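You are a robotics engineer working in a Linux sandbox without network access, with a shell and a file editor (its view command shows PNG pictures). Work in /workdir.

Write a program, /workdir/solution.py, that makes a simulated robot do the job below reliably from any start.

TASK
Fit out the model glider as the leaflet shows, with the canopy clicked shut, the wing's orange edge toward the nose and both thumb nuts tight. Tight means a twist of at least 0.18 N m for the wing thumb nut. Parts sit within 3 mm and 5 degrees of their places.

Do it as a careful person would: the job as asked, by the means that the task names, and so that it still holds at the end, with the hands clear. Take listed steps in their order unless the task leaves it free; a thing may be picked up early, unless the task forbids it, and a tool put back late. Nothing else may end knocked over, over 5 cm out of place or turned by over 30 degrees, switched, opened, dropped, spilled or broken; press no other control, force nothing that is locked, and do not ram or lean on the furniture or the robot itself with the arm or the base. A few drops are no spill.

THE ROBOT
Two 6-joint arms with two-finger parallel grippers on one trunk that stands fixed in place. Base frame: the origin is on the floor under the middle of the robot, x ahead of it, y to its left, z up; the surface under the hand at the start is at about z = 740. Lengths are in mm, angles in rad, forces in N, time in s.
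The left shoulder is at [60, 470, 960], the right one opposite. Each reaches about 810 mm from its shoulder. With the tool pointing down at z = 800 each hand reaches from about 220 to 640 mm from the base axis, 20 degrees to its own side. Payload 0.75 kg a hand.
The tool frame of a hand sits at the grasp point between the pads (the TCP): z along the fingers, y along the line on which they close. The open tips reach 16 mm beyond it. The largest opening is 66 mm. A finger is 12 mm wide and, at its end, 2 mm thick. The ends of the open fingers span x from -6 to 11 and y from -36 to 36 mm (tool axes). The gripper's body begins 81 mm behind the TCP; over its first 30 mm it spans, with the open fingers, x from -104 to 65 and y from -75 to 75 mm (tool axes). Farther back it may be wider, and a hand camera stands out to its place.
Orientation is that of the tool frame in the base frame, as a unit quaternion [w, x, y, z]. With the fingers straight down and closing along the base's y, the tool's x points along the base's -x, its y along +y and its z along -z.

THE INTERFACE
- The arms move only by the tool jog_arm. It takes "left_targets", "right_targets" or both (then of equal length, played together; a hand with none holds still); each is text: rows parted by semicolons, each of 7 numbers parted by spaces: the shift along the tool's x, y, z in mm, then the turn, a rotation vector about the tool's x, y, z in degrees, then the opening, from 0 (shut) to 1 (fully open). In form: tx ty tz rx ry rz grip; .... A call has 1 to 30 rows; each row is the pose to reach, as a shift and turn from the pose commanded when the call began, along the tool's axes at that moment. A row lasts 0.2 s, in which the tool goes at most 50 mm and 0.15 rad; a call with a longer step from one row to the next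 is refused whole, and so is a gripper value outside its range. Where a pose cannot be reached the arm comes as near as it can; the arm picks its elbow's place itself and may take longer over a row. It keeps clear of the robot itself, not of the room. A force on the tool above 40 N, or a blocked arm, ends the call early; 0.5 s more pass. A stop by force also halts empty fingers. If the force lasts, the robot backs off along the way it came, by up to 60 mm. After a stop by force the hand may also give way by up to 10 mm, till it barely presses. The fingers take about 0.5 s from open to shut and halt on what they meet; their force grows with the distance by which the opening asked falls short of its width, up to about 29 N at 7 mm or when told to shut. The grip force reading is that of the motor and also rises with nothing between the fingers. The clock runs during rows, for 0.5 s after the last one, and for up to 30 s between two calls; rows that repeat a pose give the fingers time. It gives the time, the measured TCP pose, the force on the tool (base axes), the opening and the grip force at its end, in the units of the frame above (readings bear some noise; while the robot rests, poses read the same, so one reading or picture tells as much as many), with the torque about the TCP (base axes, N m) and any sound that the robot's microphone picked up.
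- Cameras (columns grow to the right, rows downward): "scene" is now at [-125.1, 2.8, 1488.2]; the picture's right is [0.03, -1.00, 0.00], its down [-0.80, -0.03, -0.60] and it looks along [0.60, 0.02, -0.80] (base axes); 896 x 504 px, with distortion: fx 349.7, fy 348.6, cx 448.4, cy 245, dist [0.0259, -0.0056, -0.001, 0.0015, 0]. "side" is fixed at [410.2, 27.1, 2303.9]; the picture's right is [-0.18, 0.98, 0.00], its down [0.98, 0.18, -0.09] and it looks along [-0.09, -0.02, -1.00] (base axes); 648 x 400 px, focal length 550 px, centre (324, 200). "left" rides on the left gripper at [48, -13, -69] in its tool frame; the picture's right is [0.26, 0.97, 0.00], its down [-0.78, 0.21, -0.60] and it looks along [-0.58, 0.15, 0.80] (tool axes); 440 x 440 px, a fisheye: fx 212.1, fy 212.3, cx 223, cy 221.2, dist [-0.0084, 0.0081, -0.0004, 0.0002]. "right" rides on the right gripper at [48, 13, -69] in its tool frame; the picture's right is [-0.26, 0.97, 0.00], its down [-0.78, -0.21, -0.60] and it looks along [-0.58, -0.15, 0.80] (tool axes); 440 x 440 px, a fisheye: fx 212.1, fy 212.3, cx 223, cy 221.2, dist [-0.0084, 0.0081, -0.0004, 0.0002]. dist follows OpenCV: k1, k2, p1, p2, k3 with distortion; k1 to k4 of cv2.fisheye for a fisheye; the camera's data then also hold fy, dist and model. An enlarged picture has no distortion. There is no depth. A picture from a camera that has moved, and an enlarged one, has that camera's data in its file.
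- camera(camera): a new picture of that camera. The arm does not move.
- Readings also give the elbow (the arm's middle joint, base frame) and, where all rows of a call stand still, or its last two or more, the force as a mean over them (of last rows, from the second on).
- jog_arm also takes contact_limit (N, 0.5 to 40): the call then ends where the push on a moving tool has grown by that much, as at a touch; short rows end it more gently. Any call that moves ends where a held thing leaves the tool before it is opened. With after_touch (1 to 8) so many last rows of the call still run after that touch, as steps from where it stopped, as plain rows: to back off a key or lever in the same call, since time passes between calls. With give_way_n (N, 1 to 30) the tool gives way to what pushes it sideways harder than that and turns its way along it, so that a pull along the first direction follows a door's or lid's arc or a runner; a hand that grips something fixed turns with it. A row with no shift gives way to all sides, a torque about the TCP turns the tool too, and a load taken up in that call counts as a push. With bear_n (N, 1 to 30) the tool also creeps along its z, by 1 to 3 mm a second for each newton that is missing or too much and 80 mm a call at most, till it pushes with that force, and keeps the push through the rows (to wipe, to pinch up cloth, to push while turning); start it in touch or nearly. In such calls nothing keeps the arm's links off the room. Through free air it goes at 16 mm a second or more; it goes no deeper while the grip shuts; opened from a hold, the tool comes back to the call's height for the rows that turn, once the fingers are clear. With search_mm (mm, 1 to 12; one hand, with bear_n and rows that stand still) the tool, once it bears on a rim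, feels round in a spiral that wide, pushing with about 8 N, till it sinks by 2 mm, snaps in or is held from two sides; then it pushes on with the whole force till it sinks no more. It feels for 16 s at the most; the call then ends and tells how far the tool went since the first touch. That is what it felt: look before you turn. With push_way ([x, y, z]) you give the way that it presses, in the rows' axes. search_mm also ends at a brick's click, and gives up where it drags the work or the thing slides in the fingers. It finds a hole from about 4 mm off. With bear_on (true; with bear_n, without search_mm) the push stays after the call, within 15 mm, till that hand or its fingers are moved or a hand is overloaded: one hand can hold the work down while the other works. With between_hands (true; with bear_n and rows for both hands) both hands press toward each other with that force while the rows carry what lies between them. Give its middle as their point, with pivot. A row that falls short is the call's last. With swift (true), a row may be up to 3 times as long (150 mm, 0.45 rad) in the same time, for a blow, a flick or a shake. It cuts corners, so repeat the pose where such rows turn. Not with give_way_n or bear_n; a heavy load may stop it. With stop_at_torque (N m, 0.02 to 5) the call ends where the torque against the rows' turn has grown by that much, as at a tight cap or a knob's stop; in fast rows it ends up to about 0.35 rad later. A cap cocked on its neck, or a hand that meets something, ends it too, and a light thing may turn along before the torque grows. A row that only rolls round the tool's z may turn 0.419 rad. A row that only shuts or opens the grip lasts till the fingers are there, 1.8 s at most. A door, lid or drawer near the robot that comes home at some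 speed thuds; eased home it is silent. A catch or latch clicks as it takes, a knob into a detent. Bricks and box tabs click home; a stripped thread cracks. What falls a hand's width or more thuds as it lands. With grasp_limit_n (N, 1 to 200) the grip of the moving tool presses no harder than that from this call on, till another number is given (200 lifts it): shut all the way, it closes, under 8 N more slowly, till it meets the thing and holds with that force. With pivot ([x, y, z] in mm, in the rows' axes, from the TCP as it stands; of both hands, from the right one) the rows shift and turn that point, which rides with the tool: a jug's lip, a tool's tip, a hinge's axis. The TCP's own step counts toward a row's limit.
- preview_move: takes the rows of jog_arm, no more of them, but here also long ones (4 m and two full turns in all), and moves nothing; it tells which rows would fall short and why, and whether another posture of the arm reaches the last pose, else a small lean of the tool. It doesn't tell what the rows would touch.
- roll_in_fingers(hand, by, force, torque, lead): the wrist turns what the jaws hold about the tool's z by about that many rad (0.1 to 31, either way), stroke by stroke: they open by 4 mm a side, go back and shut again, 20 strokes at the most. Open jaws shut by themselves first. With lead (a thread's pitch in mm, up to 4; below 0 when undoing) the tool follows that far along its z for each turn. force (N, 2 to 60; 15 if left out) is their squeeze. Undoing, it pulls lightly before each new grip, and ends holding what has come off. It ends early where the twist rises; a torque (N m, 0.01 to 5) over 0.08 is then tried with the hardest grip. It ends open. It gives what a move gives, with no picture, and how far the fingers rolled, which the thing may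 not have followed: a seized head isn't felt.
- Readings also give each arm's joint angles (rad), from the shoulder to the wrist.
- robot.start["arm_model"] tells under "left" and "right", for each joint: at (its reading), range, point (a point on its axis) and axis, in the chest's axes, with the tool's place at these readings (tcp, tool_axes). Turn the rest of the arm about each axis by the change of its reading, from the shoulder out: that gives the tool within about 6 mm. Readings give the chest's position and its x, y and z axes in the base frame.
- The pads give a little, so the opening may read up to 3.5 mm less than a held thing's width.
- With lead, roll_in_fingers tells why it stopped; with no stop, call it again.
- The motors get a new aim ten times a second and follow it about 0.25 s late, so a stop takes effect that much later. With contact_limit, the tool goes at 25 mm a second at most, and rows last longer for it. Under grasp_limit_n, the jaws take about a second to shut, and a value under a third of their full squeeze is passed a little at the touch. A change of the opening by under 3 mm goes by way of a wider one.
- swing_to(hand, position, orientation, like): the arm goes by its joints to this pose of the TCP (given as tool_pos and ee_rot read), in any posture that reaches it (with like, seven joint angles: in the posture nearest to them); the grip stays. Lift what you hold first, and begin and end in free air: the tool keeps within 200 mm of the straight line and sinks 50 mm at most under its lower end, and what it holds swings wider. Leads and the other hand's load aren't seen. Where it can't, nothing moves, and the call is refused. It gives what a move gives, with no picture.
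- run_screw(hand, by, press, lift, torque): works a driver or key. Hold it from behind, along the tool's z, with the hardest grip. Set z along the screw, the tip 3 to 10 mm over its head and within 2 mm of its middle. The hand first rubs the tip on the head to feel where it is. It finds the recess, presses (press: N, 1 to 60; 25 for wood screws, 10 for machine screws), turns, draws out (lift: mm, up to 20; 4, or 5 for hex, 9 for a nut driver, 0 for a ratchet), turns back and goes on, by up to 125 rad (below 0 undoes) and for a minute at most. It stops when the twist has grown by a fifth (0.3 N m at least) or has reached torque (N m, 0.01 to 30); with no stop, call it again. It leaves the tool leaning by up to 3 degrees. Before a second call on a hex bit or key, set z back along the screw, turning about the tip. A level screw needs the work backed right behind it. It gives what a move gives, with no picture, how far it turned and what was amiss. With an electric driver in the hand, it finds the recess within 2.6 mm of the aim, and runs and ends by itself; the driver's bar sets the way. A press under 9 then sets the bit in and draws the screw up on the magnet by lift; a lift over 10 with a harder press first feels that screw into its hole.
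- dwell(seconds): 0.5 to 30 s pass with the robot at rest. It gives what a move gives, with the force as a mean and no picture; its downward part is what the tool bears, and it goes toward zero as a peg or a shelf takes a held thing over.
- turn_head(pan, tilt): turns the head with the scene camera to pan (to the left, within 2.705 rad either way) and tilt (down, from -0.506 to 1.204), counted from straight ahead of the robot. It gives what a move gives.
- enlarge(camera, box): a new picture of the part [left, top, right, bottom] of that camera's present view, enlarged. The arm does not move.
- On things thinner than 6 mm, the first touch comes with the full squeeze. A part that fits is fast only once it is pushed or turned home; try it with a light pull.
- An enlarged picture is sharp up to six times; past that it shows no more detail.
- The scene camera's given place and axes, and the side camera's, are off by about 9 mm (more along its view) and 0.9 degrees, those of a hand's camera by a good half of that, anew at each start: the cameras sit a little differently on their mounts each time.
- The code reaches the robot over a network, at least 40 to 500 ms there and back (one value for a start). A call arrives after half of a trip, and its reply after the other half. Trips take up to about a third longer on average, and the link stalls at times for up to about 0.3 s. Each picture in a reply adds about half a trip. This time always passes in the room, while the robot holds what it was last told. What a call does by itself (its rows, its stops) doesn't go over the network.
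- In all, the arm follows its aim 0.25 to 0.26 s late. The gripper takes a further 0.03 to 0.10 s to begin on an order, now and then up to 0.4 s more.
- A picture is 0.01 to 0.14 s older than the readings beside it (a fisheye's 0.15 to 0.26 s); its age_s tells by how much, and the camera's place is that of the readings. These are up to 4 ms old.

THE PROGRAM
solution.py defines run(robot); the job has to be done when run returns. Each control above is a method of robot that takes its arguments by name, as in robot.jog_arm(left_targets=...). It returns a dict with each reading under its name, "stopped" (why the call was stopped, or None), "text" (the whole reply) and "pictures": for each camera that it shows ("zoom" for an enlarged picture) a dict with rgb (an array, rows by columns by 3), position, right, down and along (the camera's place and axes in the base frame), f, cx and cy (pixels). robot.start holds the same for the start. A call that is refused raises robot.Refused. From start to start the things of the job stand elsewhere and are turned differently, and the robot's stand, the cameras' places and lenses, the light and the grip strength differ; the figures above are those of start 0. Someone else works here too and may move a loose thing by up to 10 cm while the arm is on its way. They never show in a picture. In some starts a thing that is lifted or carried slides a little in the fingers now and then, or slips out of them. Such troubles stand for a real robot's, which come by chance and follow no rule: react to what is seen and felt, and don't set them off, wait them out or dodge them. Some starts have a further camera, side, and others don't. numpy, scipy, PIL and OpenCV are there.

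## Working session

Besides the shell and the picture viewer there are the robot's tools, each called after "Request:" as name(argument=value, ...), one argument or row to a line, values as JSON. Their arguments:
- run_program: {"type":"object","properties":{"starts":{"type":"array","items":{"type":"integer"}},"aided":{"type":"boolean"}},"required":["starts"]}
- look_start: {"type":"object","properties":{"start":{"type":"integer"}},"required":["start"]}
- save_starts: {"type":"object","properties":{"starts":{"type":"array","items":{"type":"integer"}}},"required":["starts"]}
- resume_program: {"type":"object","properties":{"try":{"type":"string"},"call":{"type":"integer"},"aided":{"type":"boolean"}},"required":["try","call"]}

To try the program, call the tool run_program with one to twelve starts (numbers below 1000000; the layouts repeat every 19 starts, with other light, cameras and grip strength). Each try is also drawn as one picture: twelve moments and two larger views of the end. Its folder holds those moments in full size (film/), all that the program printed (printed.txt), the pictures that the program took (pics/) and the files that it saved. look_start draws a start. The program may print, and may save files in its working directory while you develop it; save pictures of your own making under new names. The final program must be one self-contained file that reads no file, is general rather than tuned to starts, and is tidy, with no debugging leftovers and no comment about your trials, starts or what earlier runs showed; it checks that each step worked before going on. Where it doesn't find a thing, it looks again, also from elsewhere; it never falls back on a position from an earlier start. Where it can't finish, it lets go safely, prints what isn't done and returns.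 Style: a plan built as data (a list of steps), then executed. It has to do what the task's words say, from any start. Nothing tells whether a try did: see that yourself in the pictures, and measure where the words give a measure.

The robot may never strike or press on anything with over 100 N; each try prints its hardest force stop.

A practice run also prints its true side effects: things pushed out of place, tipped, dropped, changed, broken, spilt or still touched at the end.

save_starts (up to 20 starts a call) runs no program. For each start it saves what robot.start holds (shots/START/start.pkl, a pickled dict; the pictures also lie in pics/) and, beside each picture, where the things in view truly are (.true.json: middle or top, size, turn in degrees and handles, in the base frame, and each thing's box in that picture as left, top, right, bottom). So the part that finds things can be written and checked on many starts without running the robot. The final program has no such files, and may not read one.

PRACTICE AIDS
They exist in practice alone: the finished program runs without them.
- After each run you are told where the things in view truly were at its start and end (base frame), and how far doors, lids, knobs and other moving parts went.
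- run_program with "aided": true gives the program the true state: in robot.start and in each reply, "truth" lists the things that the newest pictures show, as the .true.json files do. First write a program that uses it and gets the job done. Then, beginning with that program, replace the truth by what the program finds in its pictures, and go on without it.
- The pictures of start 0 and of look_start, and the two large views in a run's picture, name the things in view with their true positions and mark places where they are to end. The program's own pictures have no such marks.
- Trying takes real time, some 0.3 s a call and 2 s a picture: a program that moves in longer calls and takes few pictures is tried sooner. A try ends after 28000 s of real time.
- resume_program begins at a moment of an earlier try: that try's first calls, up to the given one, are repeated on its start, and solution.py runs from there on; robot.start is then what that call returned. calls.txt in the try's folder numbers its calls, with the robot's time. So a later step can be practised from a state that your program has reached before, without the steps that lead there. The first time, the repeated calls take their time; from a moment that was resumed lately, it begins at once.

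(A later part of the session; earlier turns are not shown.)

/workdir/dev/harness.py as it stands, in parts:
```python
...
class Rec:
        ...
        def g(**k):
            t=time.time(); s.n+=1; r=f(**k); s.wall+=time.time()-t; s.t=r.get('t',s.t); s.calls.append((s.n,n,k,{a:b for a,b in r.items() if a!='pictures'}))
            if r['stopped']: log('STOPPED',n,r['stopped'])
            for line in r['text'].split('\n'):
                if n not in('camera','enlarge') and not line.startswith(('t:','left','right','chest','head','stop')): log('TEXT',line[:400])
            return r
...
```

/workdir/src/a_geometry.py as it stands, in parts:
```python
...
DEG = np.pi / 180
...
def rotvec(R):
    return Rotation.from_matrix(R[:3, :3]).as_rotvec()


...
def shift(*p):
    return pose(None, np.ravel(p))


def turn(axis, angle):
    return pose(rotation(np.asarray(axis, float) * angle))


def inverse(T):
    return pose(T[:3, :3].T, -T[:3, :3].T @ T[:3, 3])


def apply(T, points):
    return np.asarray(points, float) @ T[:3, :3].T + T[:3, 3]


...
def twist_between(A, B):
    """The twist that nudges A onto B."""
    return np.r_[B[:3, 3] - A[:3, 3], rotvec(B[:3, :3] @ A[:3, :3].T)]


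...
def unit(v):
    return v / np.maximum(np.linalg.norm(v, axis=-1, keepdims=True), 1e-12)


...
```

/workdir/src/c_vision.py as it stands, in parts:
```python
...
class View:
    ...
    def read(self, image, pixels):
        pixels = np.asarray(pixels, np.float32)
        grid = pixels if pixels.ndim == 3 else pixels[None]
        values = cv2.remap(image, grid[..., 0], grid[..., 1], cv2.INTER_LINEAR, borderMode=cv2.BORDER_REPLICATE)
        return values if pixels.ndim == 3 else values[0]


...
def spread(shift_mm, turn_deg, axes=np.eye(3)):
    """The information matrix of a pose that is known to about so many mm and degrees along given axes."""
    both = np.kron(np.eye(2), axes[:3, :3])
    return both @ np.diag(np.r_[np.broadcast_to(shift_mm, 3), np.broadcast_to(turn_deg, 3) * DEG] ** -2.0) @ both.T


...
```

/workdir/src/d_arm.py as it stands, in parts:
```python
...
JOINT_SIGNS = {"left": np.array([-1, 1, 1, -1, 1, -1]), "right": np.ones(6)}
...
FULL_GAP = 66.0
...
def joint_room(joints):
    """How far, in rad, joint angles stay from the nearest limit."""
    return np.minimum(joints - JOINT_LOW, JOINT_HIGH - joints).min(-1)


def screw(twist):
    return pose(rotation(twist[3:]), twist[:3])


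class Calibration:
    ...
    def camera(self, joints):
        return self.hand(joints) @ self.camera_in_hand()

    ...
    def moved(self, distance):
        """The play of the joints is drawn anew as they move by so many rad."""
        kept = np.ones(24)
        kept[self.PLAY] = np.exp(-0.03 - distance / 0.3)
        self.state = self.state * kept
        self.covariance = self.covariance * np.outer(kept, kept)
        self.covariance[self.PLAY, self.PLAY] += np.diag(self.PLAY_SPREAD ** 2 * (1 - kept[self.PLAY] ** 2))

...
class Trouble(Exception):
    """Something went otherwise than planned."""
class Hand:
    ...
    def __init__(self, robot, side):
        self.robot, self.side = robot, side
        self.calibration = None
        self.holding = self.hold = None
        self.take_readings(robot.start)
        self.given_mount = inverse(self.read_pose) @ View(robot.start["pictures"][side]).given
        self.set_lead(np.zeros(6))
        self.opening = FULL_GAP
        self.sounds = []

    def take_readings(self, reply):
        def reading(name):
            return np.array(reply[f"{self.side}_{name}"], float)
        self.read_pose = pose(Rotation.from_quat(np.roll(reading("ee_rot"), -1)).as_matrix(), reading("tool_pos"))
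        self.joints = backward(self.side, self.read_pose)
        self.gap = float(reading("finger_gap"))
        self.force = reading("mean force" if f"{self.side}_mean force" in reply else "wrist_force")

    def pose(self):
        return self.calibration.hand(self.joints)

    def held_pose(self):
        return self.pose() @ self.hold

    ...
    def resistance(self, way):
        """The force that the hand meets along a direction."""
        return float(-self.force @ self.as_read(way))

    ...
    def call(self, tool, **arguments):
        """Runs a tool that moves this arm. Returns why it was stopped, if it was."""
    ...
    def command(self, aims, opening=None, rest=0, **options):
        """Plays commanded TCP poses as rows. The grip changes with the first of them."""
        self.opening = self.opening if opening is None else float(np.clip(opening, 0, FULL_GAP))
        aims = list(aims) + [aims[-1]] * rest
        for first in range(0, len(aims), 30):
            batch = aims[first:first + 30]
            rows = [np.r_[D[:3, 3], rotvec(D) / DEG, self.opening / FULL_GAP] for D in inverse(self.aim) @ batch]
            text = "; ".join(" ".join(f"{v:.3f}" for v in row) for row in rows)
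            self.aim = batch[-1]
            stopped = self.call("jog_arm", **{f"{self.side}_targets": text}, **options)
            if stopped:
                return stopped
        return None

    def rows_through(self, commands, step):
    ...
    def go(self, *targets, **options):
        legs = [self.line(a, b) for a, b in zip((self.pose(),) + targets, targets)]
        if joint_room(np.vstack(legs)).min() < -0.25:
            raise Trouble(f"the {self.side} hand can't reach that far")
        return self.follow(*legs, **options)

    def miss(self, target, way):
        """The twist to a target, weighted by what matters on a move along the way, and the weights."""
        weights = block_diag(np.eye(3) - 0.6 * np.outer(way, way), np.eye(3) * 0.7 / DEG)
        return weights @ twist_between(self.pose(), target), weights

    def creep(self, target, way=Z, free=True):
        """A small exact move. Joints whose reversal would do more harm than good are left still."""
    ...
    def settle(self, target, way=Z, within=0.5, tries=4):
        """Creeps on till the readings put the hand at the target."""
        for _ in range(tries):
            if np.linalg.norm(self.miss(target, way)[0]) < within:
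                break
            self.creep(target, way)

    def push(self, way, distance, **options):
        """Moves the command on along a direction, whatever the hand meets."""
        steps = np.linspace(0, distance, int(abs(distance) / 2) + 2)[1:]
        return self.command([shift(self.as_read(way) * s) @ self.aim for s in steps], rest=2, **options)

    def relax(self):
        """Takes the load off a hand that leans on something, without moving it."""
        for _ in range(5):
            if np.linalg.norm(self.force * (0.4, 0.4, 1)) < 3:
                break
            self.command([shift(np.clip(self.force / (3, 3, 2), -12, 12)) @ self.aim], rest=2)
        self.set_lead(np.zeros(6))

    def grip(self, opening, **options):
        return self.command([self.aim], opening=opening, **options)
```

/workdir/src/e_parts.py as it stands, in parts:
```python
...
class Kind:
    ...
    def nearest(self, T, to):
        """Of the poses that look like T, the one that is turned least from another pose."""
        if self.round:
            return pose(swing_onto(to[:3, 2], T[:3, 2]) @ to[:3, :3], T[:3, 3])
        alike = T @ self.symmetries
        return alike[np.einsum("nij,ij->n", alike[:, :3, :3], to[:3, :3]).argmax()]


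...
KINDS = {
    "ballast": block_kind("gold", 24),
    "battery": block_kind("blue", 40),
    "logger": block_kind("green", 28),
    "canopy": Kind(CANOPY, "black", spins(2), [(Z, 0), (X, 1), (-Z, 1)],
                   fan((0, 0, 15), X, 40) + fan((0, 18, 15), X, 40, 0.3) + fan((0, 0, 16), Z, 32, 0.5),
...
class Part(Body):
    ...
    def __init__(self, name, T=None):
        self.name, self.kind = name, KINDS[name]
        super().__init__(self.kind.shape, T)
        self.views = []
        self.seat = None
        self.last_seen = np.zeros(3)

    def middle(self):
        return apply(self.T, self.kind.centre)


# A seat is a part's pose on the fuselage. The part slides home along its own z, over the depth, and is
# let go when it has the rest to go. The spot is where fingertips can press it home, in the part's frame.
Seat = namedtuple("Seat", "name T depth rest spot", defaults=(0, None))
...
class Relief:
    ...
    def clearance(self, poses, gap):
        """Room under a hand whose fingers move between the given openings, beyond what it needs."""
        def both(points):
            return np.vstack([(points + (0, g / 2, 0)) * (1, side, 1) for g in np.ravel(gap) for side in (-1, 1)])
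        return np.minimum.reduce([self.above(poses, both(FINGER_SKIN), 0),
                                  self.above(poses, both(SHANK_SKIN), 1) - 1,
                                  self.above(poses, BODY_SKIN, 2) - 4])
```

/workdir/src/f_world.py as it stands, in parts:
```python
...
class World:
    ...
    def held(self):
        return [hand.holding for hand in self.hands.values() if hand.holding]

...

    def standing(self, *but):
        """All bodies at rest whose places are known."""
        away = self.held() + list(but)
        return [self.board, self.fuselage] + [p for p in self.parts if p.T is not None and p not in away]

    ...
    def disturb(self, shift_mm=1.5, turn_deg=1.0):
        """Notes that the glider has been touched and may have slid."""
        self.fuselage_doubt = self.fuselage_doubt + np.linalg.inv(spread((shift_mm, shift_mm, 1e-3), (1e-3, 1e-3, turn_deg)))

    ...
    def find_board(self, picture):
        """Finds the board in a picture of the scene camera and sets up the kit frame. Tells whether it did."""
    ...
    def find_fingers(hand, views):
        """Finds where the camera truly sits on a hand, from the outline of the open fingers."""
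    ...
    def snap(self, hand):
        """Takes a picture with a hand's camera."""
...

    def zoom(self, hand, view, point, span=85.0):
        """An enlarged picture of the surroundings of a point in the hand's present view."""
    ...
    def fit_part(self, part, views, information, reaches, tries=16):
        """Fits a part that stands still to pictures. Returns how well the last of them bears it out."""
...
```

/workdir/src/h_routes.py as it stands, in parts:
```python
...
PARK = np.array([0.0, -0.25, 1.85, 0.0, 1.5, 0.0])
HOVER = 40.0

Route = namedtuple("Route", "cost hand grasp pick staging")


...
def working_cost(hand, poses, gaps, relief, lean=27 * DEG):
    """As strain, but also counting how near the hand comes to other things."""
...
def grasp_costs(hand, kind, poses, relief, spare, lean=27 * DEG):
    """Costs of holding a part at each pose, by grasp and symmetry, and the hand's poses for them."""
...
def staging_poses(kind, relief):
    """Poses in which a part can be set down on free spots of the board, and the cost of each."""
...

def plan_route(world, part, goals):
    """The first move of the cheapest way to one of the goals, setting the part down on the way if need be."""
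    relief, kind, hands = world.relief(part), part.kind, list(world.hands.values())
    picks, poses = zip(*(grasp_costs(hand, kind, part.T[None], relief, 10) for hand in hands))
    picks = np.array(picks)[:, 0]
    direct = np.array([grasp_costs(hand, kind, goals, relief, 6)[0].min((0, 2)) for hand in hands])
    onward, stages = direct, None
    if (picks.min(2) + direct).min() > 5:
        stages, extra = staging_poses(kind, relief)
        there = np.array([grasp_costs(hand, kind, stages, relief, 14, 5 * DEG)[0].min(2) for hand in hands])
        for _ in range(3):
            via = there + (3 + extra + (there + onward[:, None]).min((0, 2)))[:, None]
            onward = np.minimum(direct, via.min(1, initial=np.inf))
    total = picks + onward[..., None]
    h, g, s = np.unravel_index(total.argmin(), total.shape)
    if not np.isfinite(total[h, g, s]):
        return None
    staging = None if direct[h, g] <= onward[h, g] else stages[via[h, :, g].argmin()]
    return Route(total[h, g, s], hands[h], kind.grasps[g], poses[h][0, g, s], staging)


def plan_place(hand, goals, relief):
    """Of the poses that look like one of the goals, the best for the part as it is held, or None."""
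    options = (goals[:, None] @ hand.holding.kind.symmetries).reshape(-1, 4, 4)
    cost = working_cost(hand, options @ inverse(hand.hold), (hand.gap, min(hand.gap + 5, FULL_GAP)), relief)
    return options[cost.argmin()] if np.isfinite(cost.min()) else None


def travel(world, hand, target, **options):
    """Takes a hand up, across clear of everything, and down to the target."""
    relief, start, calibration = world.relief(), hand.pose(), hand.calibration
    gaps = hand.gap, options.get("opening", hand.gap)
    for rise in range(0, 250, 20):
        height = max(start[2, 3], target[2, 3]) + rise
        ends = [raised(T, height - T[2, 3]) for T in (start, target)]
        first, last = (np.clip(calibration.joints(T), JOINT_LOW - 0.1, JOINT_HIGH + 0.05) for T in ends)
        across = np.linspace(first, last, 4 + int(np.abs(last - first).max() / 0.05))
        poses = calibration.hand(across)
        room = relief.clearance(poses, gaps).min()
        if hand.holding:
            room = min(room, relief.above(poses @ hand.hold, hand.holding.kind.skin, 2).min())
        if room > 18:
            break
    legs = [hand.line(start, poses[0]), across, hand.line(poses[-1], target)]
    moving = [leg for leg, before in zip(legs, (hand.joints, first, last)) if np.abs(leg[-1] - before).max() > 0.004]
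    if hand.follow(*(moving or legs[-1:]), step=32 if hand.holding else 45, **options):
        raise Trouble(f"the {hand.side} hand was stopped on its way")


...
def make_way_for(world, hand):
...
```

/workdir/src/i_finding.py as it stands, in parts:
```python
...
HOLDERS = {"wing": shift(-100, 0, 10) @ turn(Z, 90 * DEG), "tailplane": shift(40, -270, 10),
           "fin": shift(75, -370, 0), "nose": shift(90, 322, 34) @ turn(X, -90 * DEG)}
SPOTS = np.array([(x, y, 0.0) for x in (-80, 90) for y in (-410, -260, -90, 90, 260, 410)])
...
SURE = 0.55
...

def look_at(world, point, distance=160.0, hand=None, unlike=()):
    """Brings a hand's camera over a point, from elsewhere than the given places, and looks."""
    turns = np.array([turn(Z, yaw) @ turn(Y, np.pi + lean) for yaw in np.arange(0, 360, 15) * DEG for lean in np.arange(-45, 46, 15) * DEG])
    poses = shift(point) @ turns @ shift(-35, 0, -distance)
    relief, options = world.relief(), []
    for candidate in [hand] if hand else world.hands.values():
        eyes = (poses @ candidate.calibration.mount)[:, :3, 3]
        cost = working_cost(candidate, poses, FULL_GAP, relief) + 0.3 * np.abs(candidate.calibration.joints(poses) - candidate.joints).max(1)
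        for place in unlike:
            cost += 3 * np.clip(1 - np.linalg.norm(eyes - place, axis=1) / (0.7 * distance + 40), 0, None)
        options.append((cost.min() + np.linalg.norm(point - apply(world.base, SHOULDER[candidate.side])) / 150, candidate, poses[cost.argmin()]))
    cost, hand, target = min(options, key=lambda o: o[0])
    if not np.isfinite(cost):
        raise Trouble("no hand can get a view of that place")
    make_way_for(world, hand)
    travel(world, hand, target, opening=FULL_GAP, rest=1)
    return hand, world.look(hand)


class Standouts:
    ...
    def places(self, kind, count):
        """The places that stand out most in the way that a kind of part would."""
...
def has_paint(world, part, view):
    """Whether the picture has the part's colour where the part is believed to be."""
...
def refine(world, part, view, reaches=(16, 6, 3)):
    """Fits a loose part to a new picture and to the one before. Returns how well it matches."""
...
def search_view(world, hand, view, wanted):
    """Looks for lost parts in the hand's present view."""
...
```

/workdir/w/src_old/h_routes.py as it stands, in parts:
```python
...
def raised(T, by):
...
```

```bash
cd /workdir && python3 - <<'E'
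p='src/h_routes.py'; s=open(p).read()
s=s.replace('''HOVER = 40.0

Route''','''HOVER = 40.0
ATTITUDES = np.array([turn(Z, yaw) @ turn(Y, np.pi + lean) for yaw in np.arange(0, 360, 15) * DEG for lean in np.arange(-45, 46, 7.5) * DEG])

Route''')
s=s.replace('''def plan_route(world, part, goals):''','''def can_finish(kind, holds):
    """Whether a part can be fitted when it is held so. A nut has to be turned about the hand's own axis."""
    return (holds[..., 2, 2] < -np.cos(6 * DEG)) | (kind is not KINDS["nut"])


def plan_route(world, part, goals):''')
s=s.replace('''    direct = np.array([grasp_costs(hand, kind, goals, relief, 6)[0].min((0, 2)) for hand in hands])
''','''    direct = np.array([grasp_costs(hand, kind, goals, relief, 6)[0].min((0, 2)) for hand in hands])
    direct[:, ~can_finish(kind, np.array([g.hand for g in kind.grasps]))] = np.inf
''')
s=s.replace('''    return options[cost.argmin()] if np.isfinite(cost.min()) else None
''','''    if not np.isfinite(cost).any():
        return None
    return options[(cost - 0.1 * np.einsum("nij,ij->n", options[:, :3, :3], hand.held_pose()[:3, :3])).argmin()]
''')
open(p,'w').write(s)

p='src/i_finding.py'; s=open(p).read()
s=s.replace('''    turns = np.array([turn(Z, yaw) @ turn(Y, np.pi + lean) for yaw in np.arange(0, 360, 15) * DEG for lean in np.arange(-45, 46, 15) * DEG])
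    poses = shift(point) @ turns @ shift(-35, 0, -distance)
    relief, options = world.relief(), []
    for candidate in [hand] if hand else world.hands.values():
''','''    poses = shift(point) @ ATTITUDES @ shift(-35, 0, -distance)
    relief, options = world.relief(), []
    for candidate in [hand] if hand else [h for h in world.hands.values() if not h.holding]:
''')
s=s.replace('''    travel(world, hand, target, opening=FULL_GAP, rest=1)
    return hand, world.look(hand)
''','''    travel(world, hand, target, opening=FULL_GAP, rest=1)
    return hand
''')
s=s.replace('''def look_at(world, point, distance=160.0, hand=None, unlike=()):
    """Brings a hand's camera over a point, from elsewhere than the given places, and looks."""''','''def aim_camera(world, point, distance=160.0, hand=None, unlike=()):
    """Brings a hand's camera over a point, from elsewhere than the given places. Returns the hand."""''')
s+='''

def find_kit(world):
    """Finds the board, then each camera's place on its hand and each hand's place over the board."""
    robot = world.robot
    picture = robot.start["pictures"]["scene"]
    for pan, tilt in ((0, 0.95), (0.25, 1.1), (-0.25, 0.8), (0, 1.2), None):
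        if world.find_board(picture):
            break
        if pan is None:
            raise Trouble("the kit's board isn't in sight")
        robot.turn_head(pan=pan, tilt=tilt)
        picture = robot.camera(camera="scene")["pictures"]["scene"]
    for hand, side in zip(world.hands.values(), (1, -1)):
        shots = []
        for spot in ((0, side * 130, 0), (-40, side * 330, 0)):
            aim_camera(world, np.array(spot, float), 190, hand)
            shots.append((world.snap(hand), hand.joints))
        if not world.find_fingers(hand, [view for view, _ in shots]):
            raise Trouble(f"the {hand.side} hand's camera doesn't show its fingers")
        for view, joints in shots:
            hand.calibration.moved(np.abs(joints - hand.joints))
            hand.joints = joints
            world.look(hand, view)


def find_parts(world, wanted=None):
    """Looks over the table till the wanted parts are found, going round a second time from elsewhere."""
    wanted = wanted or world.parts
    unvisited, eyes, here = [(0, spot) for spot in SPOTS] + [(1, spot) for spot in SPOTS], {}, None
    while unvisited:
        lost = [part for part in wanted if part.T is None]
        if not lost:
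            return
        here = lost[0].last_seen if here is None else here
        unvisited.sort(key=lambda u: 1000 * u[0] + min(np.linalg.norm(u[1] - p.last_seen) for p in lost) + 0.5 * np.linalg.norm(u[1] - here))
        here = unvisited.pop(0)[1]
        hand = aim_camera(world, here, unlike=eyes.get(tuple(here), ()))
        view = world.look(hand)
        eyes[tuple(here)] = [view.T[:3, 3]]
        search_view(world, hand, view, [part for part in world.parts if part.T is None])
    if any(part.T is None for part in wanted):
        raise Trouble("can't find the " + ", ".join(part.name for part in wanted if part.T is None))


def confirm(world, hand, part):
    """Measures a loose part from close by, and looks around for it if it isn't there any more."""
    view = world.look(hand)
    close = view if part.name == "wing" else world.zoom(hand, view, part.middle(), np.ptp(part.shape.corners) / 2 + 25)
    believed, views, results = part.T, part.views, []
    for mix_up in [np.eye(4)] + part.kind.mix_ups:
        part.T, part.views = believed @ mix_up, views
        results.append((refine(world, part, close) * has_paint(world, part, close), part.T))
    support, part.T = max(results, key=lambda r: r[0])
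    if support < SURE:
        part.lose(apply(believed, part.kind.centre))
        search_view(world, hand, view, [part])
    return support >= SURE
'''
s=s.replace('''    for pan, tilt in ((0, 0.95), (0.25, 1.1), (-0.25, 0.8), (0, 1.2), None):
        if world.find_board(picture):
            break
        if pan is None:
            raise Trouble("the kit's board isn't in sight")
        robot.turn_head(pan=pan, tilt=tilt)
''','''    glances = [(0, 0.95), (0.25, 1.1), (-0.25, 0.8), (0, 1.2)]
    while not world.find_board(picture):
        if not glances:
            raise Trouble("the kit's board isn't in sight")
        pan, tilt = glances.pop(0)
        robot.turn_head(pan=pan, tilt=tilt)
''')
open(p,'w').write(s)

p='src/e_parts.py'; s=open(p).read()
s=s.replace('''    def middle(self):
        return apply(self.T, self.kind.centre)
''','''    def middle(self):
        return apply(self.T, self.kind.centre)

    def lose(self, near):
        self.T, self.seat, self.views, self.last_seen = None, None, [], near * (1, 1, 0)
''')
s=s.replace('''        self.last_seen = np.zeros(3)
''','''        self.last_seen = np.array([0, 330 if name in ("ballast", "battery", "logger", "canopy", "nose") else -330, 0.0])
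''')
open(p,'w').write(s)

p='src/d_arm.py'; s=open(p).read()
s=s.replace('''        self.holding = self.hold = None
''','''        self.holding = self.hold = None
        self.hold_support = self.held_gap = 0.0
''')
s=s.replace('''        self.force = reading("mean force" if f"{self.side}_mean force" in reply else "wrist_force")
''','''        self.force = reading("mean force" if f"{self.side}_mean force" in reply else "wrist_force")
        self.twisting = float(-reading("wrist_torque") @ self.read_pose[:3, 2])
''')
s=s.replace('''            rows = [np.r_[D[:3, 3], rotvec(D) / DEG, self.opening / FULL_GAP] for D in inverse(self.aim) @ batch]
            text = "; ".join(" ".join(f"{v:.3f}" for v in row) for row in rows)
            self.aim = batch[-1]
            stopped = self.call("jog_arm", **{f"{self.side}_targets": text}, **options)
            if stopped:
                return stopped
        return None
''','''            stopped = self.jog([np.r_[D[:3, 3], rotvec(D)] for D in inverse(self.aim) @ batch], **options)
            if stopped:
                return stopped
        return None

    def jog(self, twists, **options):
        """Plays shifts and turns from the aim, along its own axes."""
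        rows = [np.r_[twist[:3], twist[3:] / DEG, self.opening / FULL_GAP] for twist in twists]
        self.aim = self.aim @ screw(twists[-1])
        return self.call("jog_arm", **{f"{self.side}_targets": "; ".join(" ".join(f"{v:.3f}" for v in row) for row in rows)}, **options)

    def roll(self, angle, sink=0.0, step=0.25, **options):
        """Turns the hand about its own axis while it goes forward by sink."""
        shares = np.linspace(0, 1, min(int(abs(angle) / step) + 2, 30))[1:]
        return self.jog([np.array([0, 0, sink, 0, 0, angle]) * share for share in (*shares, 1)], **options)

    def roll_angle(self):
        return self.joints[5] * JOINT_SIGNS[self.side][5]
''')
open(p,'w').write(s)
E
cat > src/j_skills.py <<'E'
# ---------------------------------------------------------------- picking up and setting down

def check_hold(hand):
    """Notes it if the part has left the fingers."""
    if hand.holding and hand.gap < max(2.0, 0.5 * hand.held_gap):
        part, hand.holding = hand.holding, None
        part.lose(hand.pose()[:3, 3])
        raise Trouble(f"the {part.name} slipped out of the fingers")


def way_up(T):
    """The steepest direction in which fingers at a pose can leave a thing without brushing it."""
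    return unit(Z - T[2, 1] * T[:3, 1])


def pick_up(world, part, route):
    """Takes a part into the hand. Tells whether it did; if not, the part is to be planned for anew."""
    hand, planned, width = route.hand, part.T, route.grasp.width
    make_way_for(world, hand)
    travel(world, hand, shift(HOVER * way_up(route.pick)) @ route.pick, opening=FULL_GAP, rest=1)
    if not confirm(world, hand, part):
        return False
    part.T = part.kind.nearest(part.T, planned)
    change = twist_between(planned, part.T)
    target, relief = part.T @ inverse(planned) @ route.pick, world.relief(part)
    if np.linalg.norm(change[:3]) > 12 or np.linalg.norm(change[3:]) > (5 if not part.kind.round else 8) * DEG:
        return False
    openings = np.minimum(width + np.array([22, 16, 10]), FULL_GAP)
    opening = next((gap for gap in openings if relief.clearance(target[None], gap)[0] > 1), openings[-1])
    up = way_up(target)
    above = min(np.ptp(apply(part.T, part.shape.corners)[:, 2]) + 4, 28)
    if hand.go(shift(above * up) @ target, step=12, opening=opening, rest=1):
        raise Trouble(f"something is in the way above the {part.name}")
    hand.settle(shift(above * up) @ target, up, 1.2, 2)
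    if hand.go(shift(2 * up) @ target, step=7, rest=1):
        raise Trouble(f"something is in the way beside the {part.name}")
    world.look(hand)
    hand.settle(target, up, 0.7, 3)
    hand.grip(0)
    if not width - 5 < hand.gap < width + 3:
        hand.grip(opening)
        hand.go(shift(HOVER * up) @ hand.pose(), step=12)
        return False
    T = hand.pose()
    hand.holding, hand.held_gap, part.seat, part.views = part, hand.gap, None, []
    # The fingers push the part to the middle between them.
    hand.hold = inverse(T) @ part.T
    hand.hold[1, 3] -= (inverse(T) @ target)[1, 3]
    if part.name == "nose" and np.linalg.norm(part.T[:3, 3] - HOLDERS["nose"][:3, 3]) < 10:
        hand.go(shift(0, 30, 0) @ T, step=5, free=False)
    hand.go(raised(hand.pose(), 30), step=10)
    check_hold(hand)
    return True


def let_go(hand, spare=9):
    """Opens the fingers a little and draws them away."""
    part, hand.holding = hand.holding, None
    part.T = hand.pose() @ hand.hold
    hand.grip(hand.gap + spare + 2)
    hand.go(shift(45 * way_up(hand.pose())) @ hand.pose(), step=10)
    hand.grip(FULL_GAP)


def set_down(world, hand, wish=None):
    """Puts the held part down on the board, as wished if that can be done."""
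    part, relief = hand.holding, world.relief()
    goal = None if wish is None else plan_place(hand, wish[None], relief)
    if goal is None:
        goal = plan_place(hand, staging_poses(part.kind, relief)[0], relief)
    if goal is None:
        raise Trouble(f"there is no way to put the {part.name} down")
    travel(world, hand, raised(goal, 25) @ inverse(hand.hold), rest=1)
    check_hold(hand)
    world.look(hand)
    hand.go(raised(goal, 4) @ inverse(hand.hold), step=7, rest=1)
    hand.settle(raised(goal, 2) @ inverse(hand.hold), within=1.0, tries=2)
    hand.creep(raised(goal, -1) @ inverse(hand.hold), free=False)
    let_go(hand)
    part.T = goal


def fetch(world, seat):
    """Gets a part into a hand in such a way that it can go to its seat. Returns the hand."""
    for _ in range(12):
        goals = world.seat_pose(seat, seat.rest)[None]
        hand, staging = next((h for h in world.hands.values() if h.holding), None), None
        if not hand:
            loose = [part for part in world.parts if part.name == seat.name and not part.seat]
            find_parts(world, loose)
            routes = [(route, part) for part in loose for route in [plan_route(world, part, goals)] if route]
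            if not routes:
                raise Trouble(f"no hand can bring the {seat.name} to its place")
            route, part = min(routes, key=lambda r: r[0].cost)
            if not pick_up(world, part, route):
                continue
            hand, staging = route.hand, route.staging
        part = hand.holding
        if (staging is None and part.name == seat.name and can_finish(part.kind, hand.hold)
                and plan_place(hand, goals, world.relief()) is not None):
            return hand
        set_down(world, hand, staging)
    raise Trouble(f"can't get hold of the {seat.name}")


# ---------------------------------------------------------------- fitting

class Mating:
    """A held part on its way into a seat. Its progress is told by how far out of the seat it is."""

    def __init__(self, world, hand, seat):
        self.world, self.hand, self.seat, self.part = world, hand, seat, hand.holding
        goal = world.seat_pose(seat, seat.rest)
        self.alike = inverse(goal) @ plan_place(hand, goal[None], world.relief())

    def way(self):
        return self.world.seat_pose(self.seat)[:3, 2]

    def target(self, out):
        return self.world.seat_pose(self.seat, out) @ self.alike @ inverse(self.hand.hold)

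    def offset(self):
        """Where the part is, in the axes of its seat."""
        return (inverse(self.world.seat_pose(self.seat)) @ self.hand.held_pose() @ inverse(self.alike))[:3, 3]

    def out(self):
        return self.offset()[2]

    def look(self):
        check_hold(self.hand)
        self.world.look(self.hand)
        if not can_finish(self.part.kind, self.hand.hold) or joint_room(self.hand.calibration.joints(self.target(self.seat.rest))) < -0.05:
            raise Trouble(f"the {self.part.name} has slid in the fingers")

    def approach(self):
        off = self.seat.depth + 9
        travel(self.world, self.hand, raised(self.target(off), 12), rest=1)
        self.look()
        self.hand.go(self.target(off), step=7, rest=1)

    def line_up(self):
        """Corrects by sight while the part closes in on the mouth of its seat."""
        for gap in (5, 2.5, 2, 2):
            self.hand.settle(self.target(self.seat.depth + gap), self.way(), 0.45, 3)
            self.look()
            if gap < 3 and np.linalg.norm(self.hand.miss(self.target(self.seat.depth + gap), self.way())[0]) < 0.7:
                break

    def advance(self, to, step=3.0):
        """Moves the part on, as long as it follows. Tells whether it got there."""
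        self.world.disturb(0.7, 0.4)
        start = self.out()
        for out in np.linspace(start, to, int(abs(start - to) / step) + 2)[1:]:
            self.hand.creep(self.target(out), self.way(), free=False)
            if self.out() > out + 2.5:
                return False
        return self.out() < to + 2

    def feel_for_mouth(self):
        way = self.hand.pose()[:3, :3].T @ -self.way()
        self.hand.command([self.hand.aim], rest=2, bear_n=5, search_mm=4, push_way=way.round(4).tolist())
        self.world.disturb()

    def enter(self):
        """Brings the part through the mouth of its seat: by sight, and by feel if that fails."""
        for attempt in range(4):
            self.line_up()
            self.advance(self.seat.depth - 5)
            self.look()
            if self.out() > self.seat.depth - 3 and attempt % 2:
                self.feel_for_mouth()
                self.look()
            if self.out() < self.seat.depth - 3 and np.linalg.norm(self.offset()[:2]) < 3:
                return
            self.hand.go(shift((self.seat.depth + 7 - self.out()) * self.way()) @ self.hand.pose(), step=5, rest=1)
            self.look()
        raise Trouble(f"the {self.part.name} won't go into its place")

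    def push_home(self, overrun):
        self.advance(self.seat.rest, 4.0)
        if not self.seat.rest:
            self.hand.push(-self.way(), overrun)
            self.hand.push(self.way(), 0.8 * overrun)

    def release(self):
        let_go(self.hand)
        self.part.T, self.part.seat = self.world.seat_pose(self.seat) @ self.alike, self.seat
        self.world.disturb()


def measure_seating(world, hand, part):
    """Looks at a fitted part. Returns by how much it is off its seat: a twist in the seat's axes."""
    view = world.look(hand)
    home, seat, part.seat = part.T, part.seat, None
    close = view if part.name == "wing" else world.zoom(hand, view, part.middle(), np.ptp(part.shape.corners) / 2 + 25)
    axes, results = world.seat_pose(seat), []
    for out in np.linspace(0, seat.depth, 3):
        part.T = shift(out * axes[:3, 2]) @ home
        support = world.fit_part(part, [close], spread((0.6, 0.6, 4), (2, 2, 1), axes), (16, 6, 3))
        results.append((support, twist_between(home, part.T)))
    support, twist = max(results, key=lambda r: r[0])
    part.T, part.seat = home, seat
    return support, (twist.reshape(2, 3) @ axes[:3, :3]).ravel()


def put_fingertips(world, point, hands, relief):
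    """Brings a hand's shut fingertips down to just above a point. Returns the hand."""
    poses = shift(point) @ ATTITUDES
    costs = np.array([working_cost(hand, raised(poses, 9), 0, relief) + 0.1 * np.abs(hand.calibration.joints(poses) - hand.joints).max(1)
                      for hand in hands])
    if not np.isfinite(costs.min()):
        raise Trouble("no hand can reach the place to press on")
    number, attitude = np.unravel_index(costs.argmin(), costs.shape)
    hand, target = hands[number], poses[attitude]
    if not world.held():
        make_way_for(world, hand)
    travel(world, hand, raised(target, 30), relief, opening=0, rest=1)
    before = world.fuselage.T
    world.look(hand)
    target = world.fuselage.T @ inverse(before) @ target
    hand.go(raised(target, 5), step=7, rest=1)
    hand.settle(raised(target, 2), within=1.0, tries=2)
    return hand


def bear_down(hand, force):
    """Pushes straight down in small steps till the force is reached."""
    for _ in range(int(force / 2)):
        if hand.resistance(-Z) > force or hand.push(-Z, 3):
            break


def lift_off(hand):
    hand.relax()
    hand.go(raised(hand.pose(), 40), step=10)
    hand.grip(FULL_GAP)


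def press_home(world, part, force):
    point = apply(world.seat_pose(part.seat), part.seat.spot)
    hand = put_fingertips(world, point, list(world.hands.values()), world.relief())
    bear_down(hand, force)
    lift_off(hand)
    world.disturb()
    return hand
E
python3 - <<'E'
p='/workdir/src/f_world.py'; s=open(p).read()
s=s.replace('''    def standing(self, *but):''','''    def seat_pose(self, seat, out=0.0):
        return self.fuselage.T @ seat.T @ shift(0, 0, out)

    def standing(self, *but):''')
open(p,'w').write(s)
p='/workdir/src/h_routes.py'; s=open(p).read()
s=s.replace('''def travel(world, hand, target, **options):
    """Takes a hand up, across clear of everything, and down to the target."""
    relief, start, calibration = world.relief(), hand.pose(), hand.calibration
''','''def travel(world, hand, target, relief=None, **options):
    """Takes a hand up, across clear of everything, and down to the target."""
    relief, start, calibration = relief or world.relief(), hand.pose(), hand.calibration
''')
open(p,'w').write(s)
E
```

```text
(no output)
```

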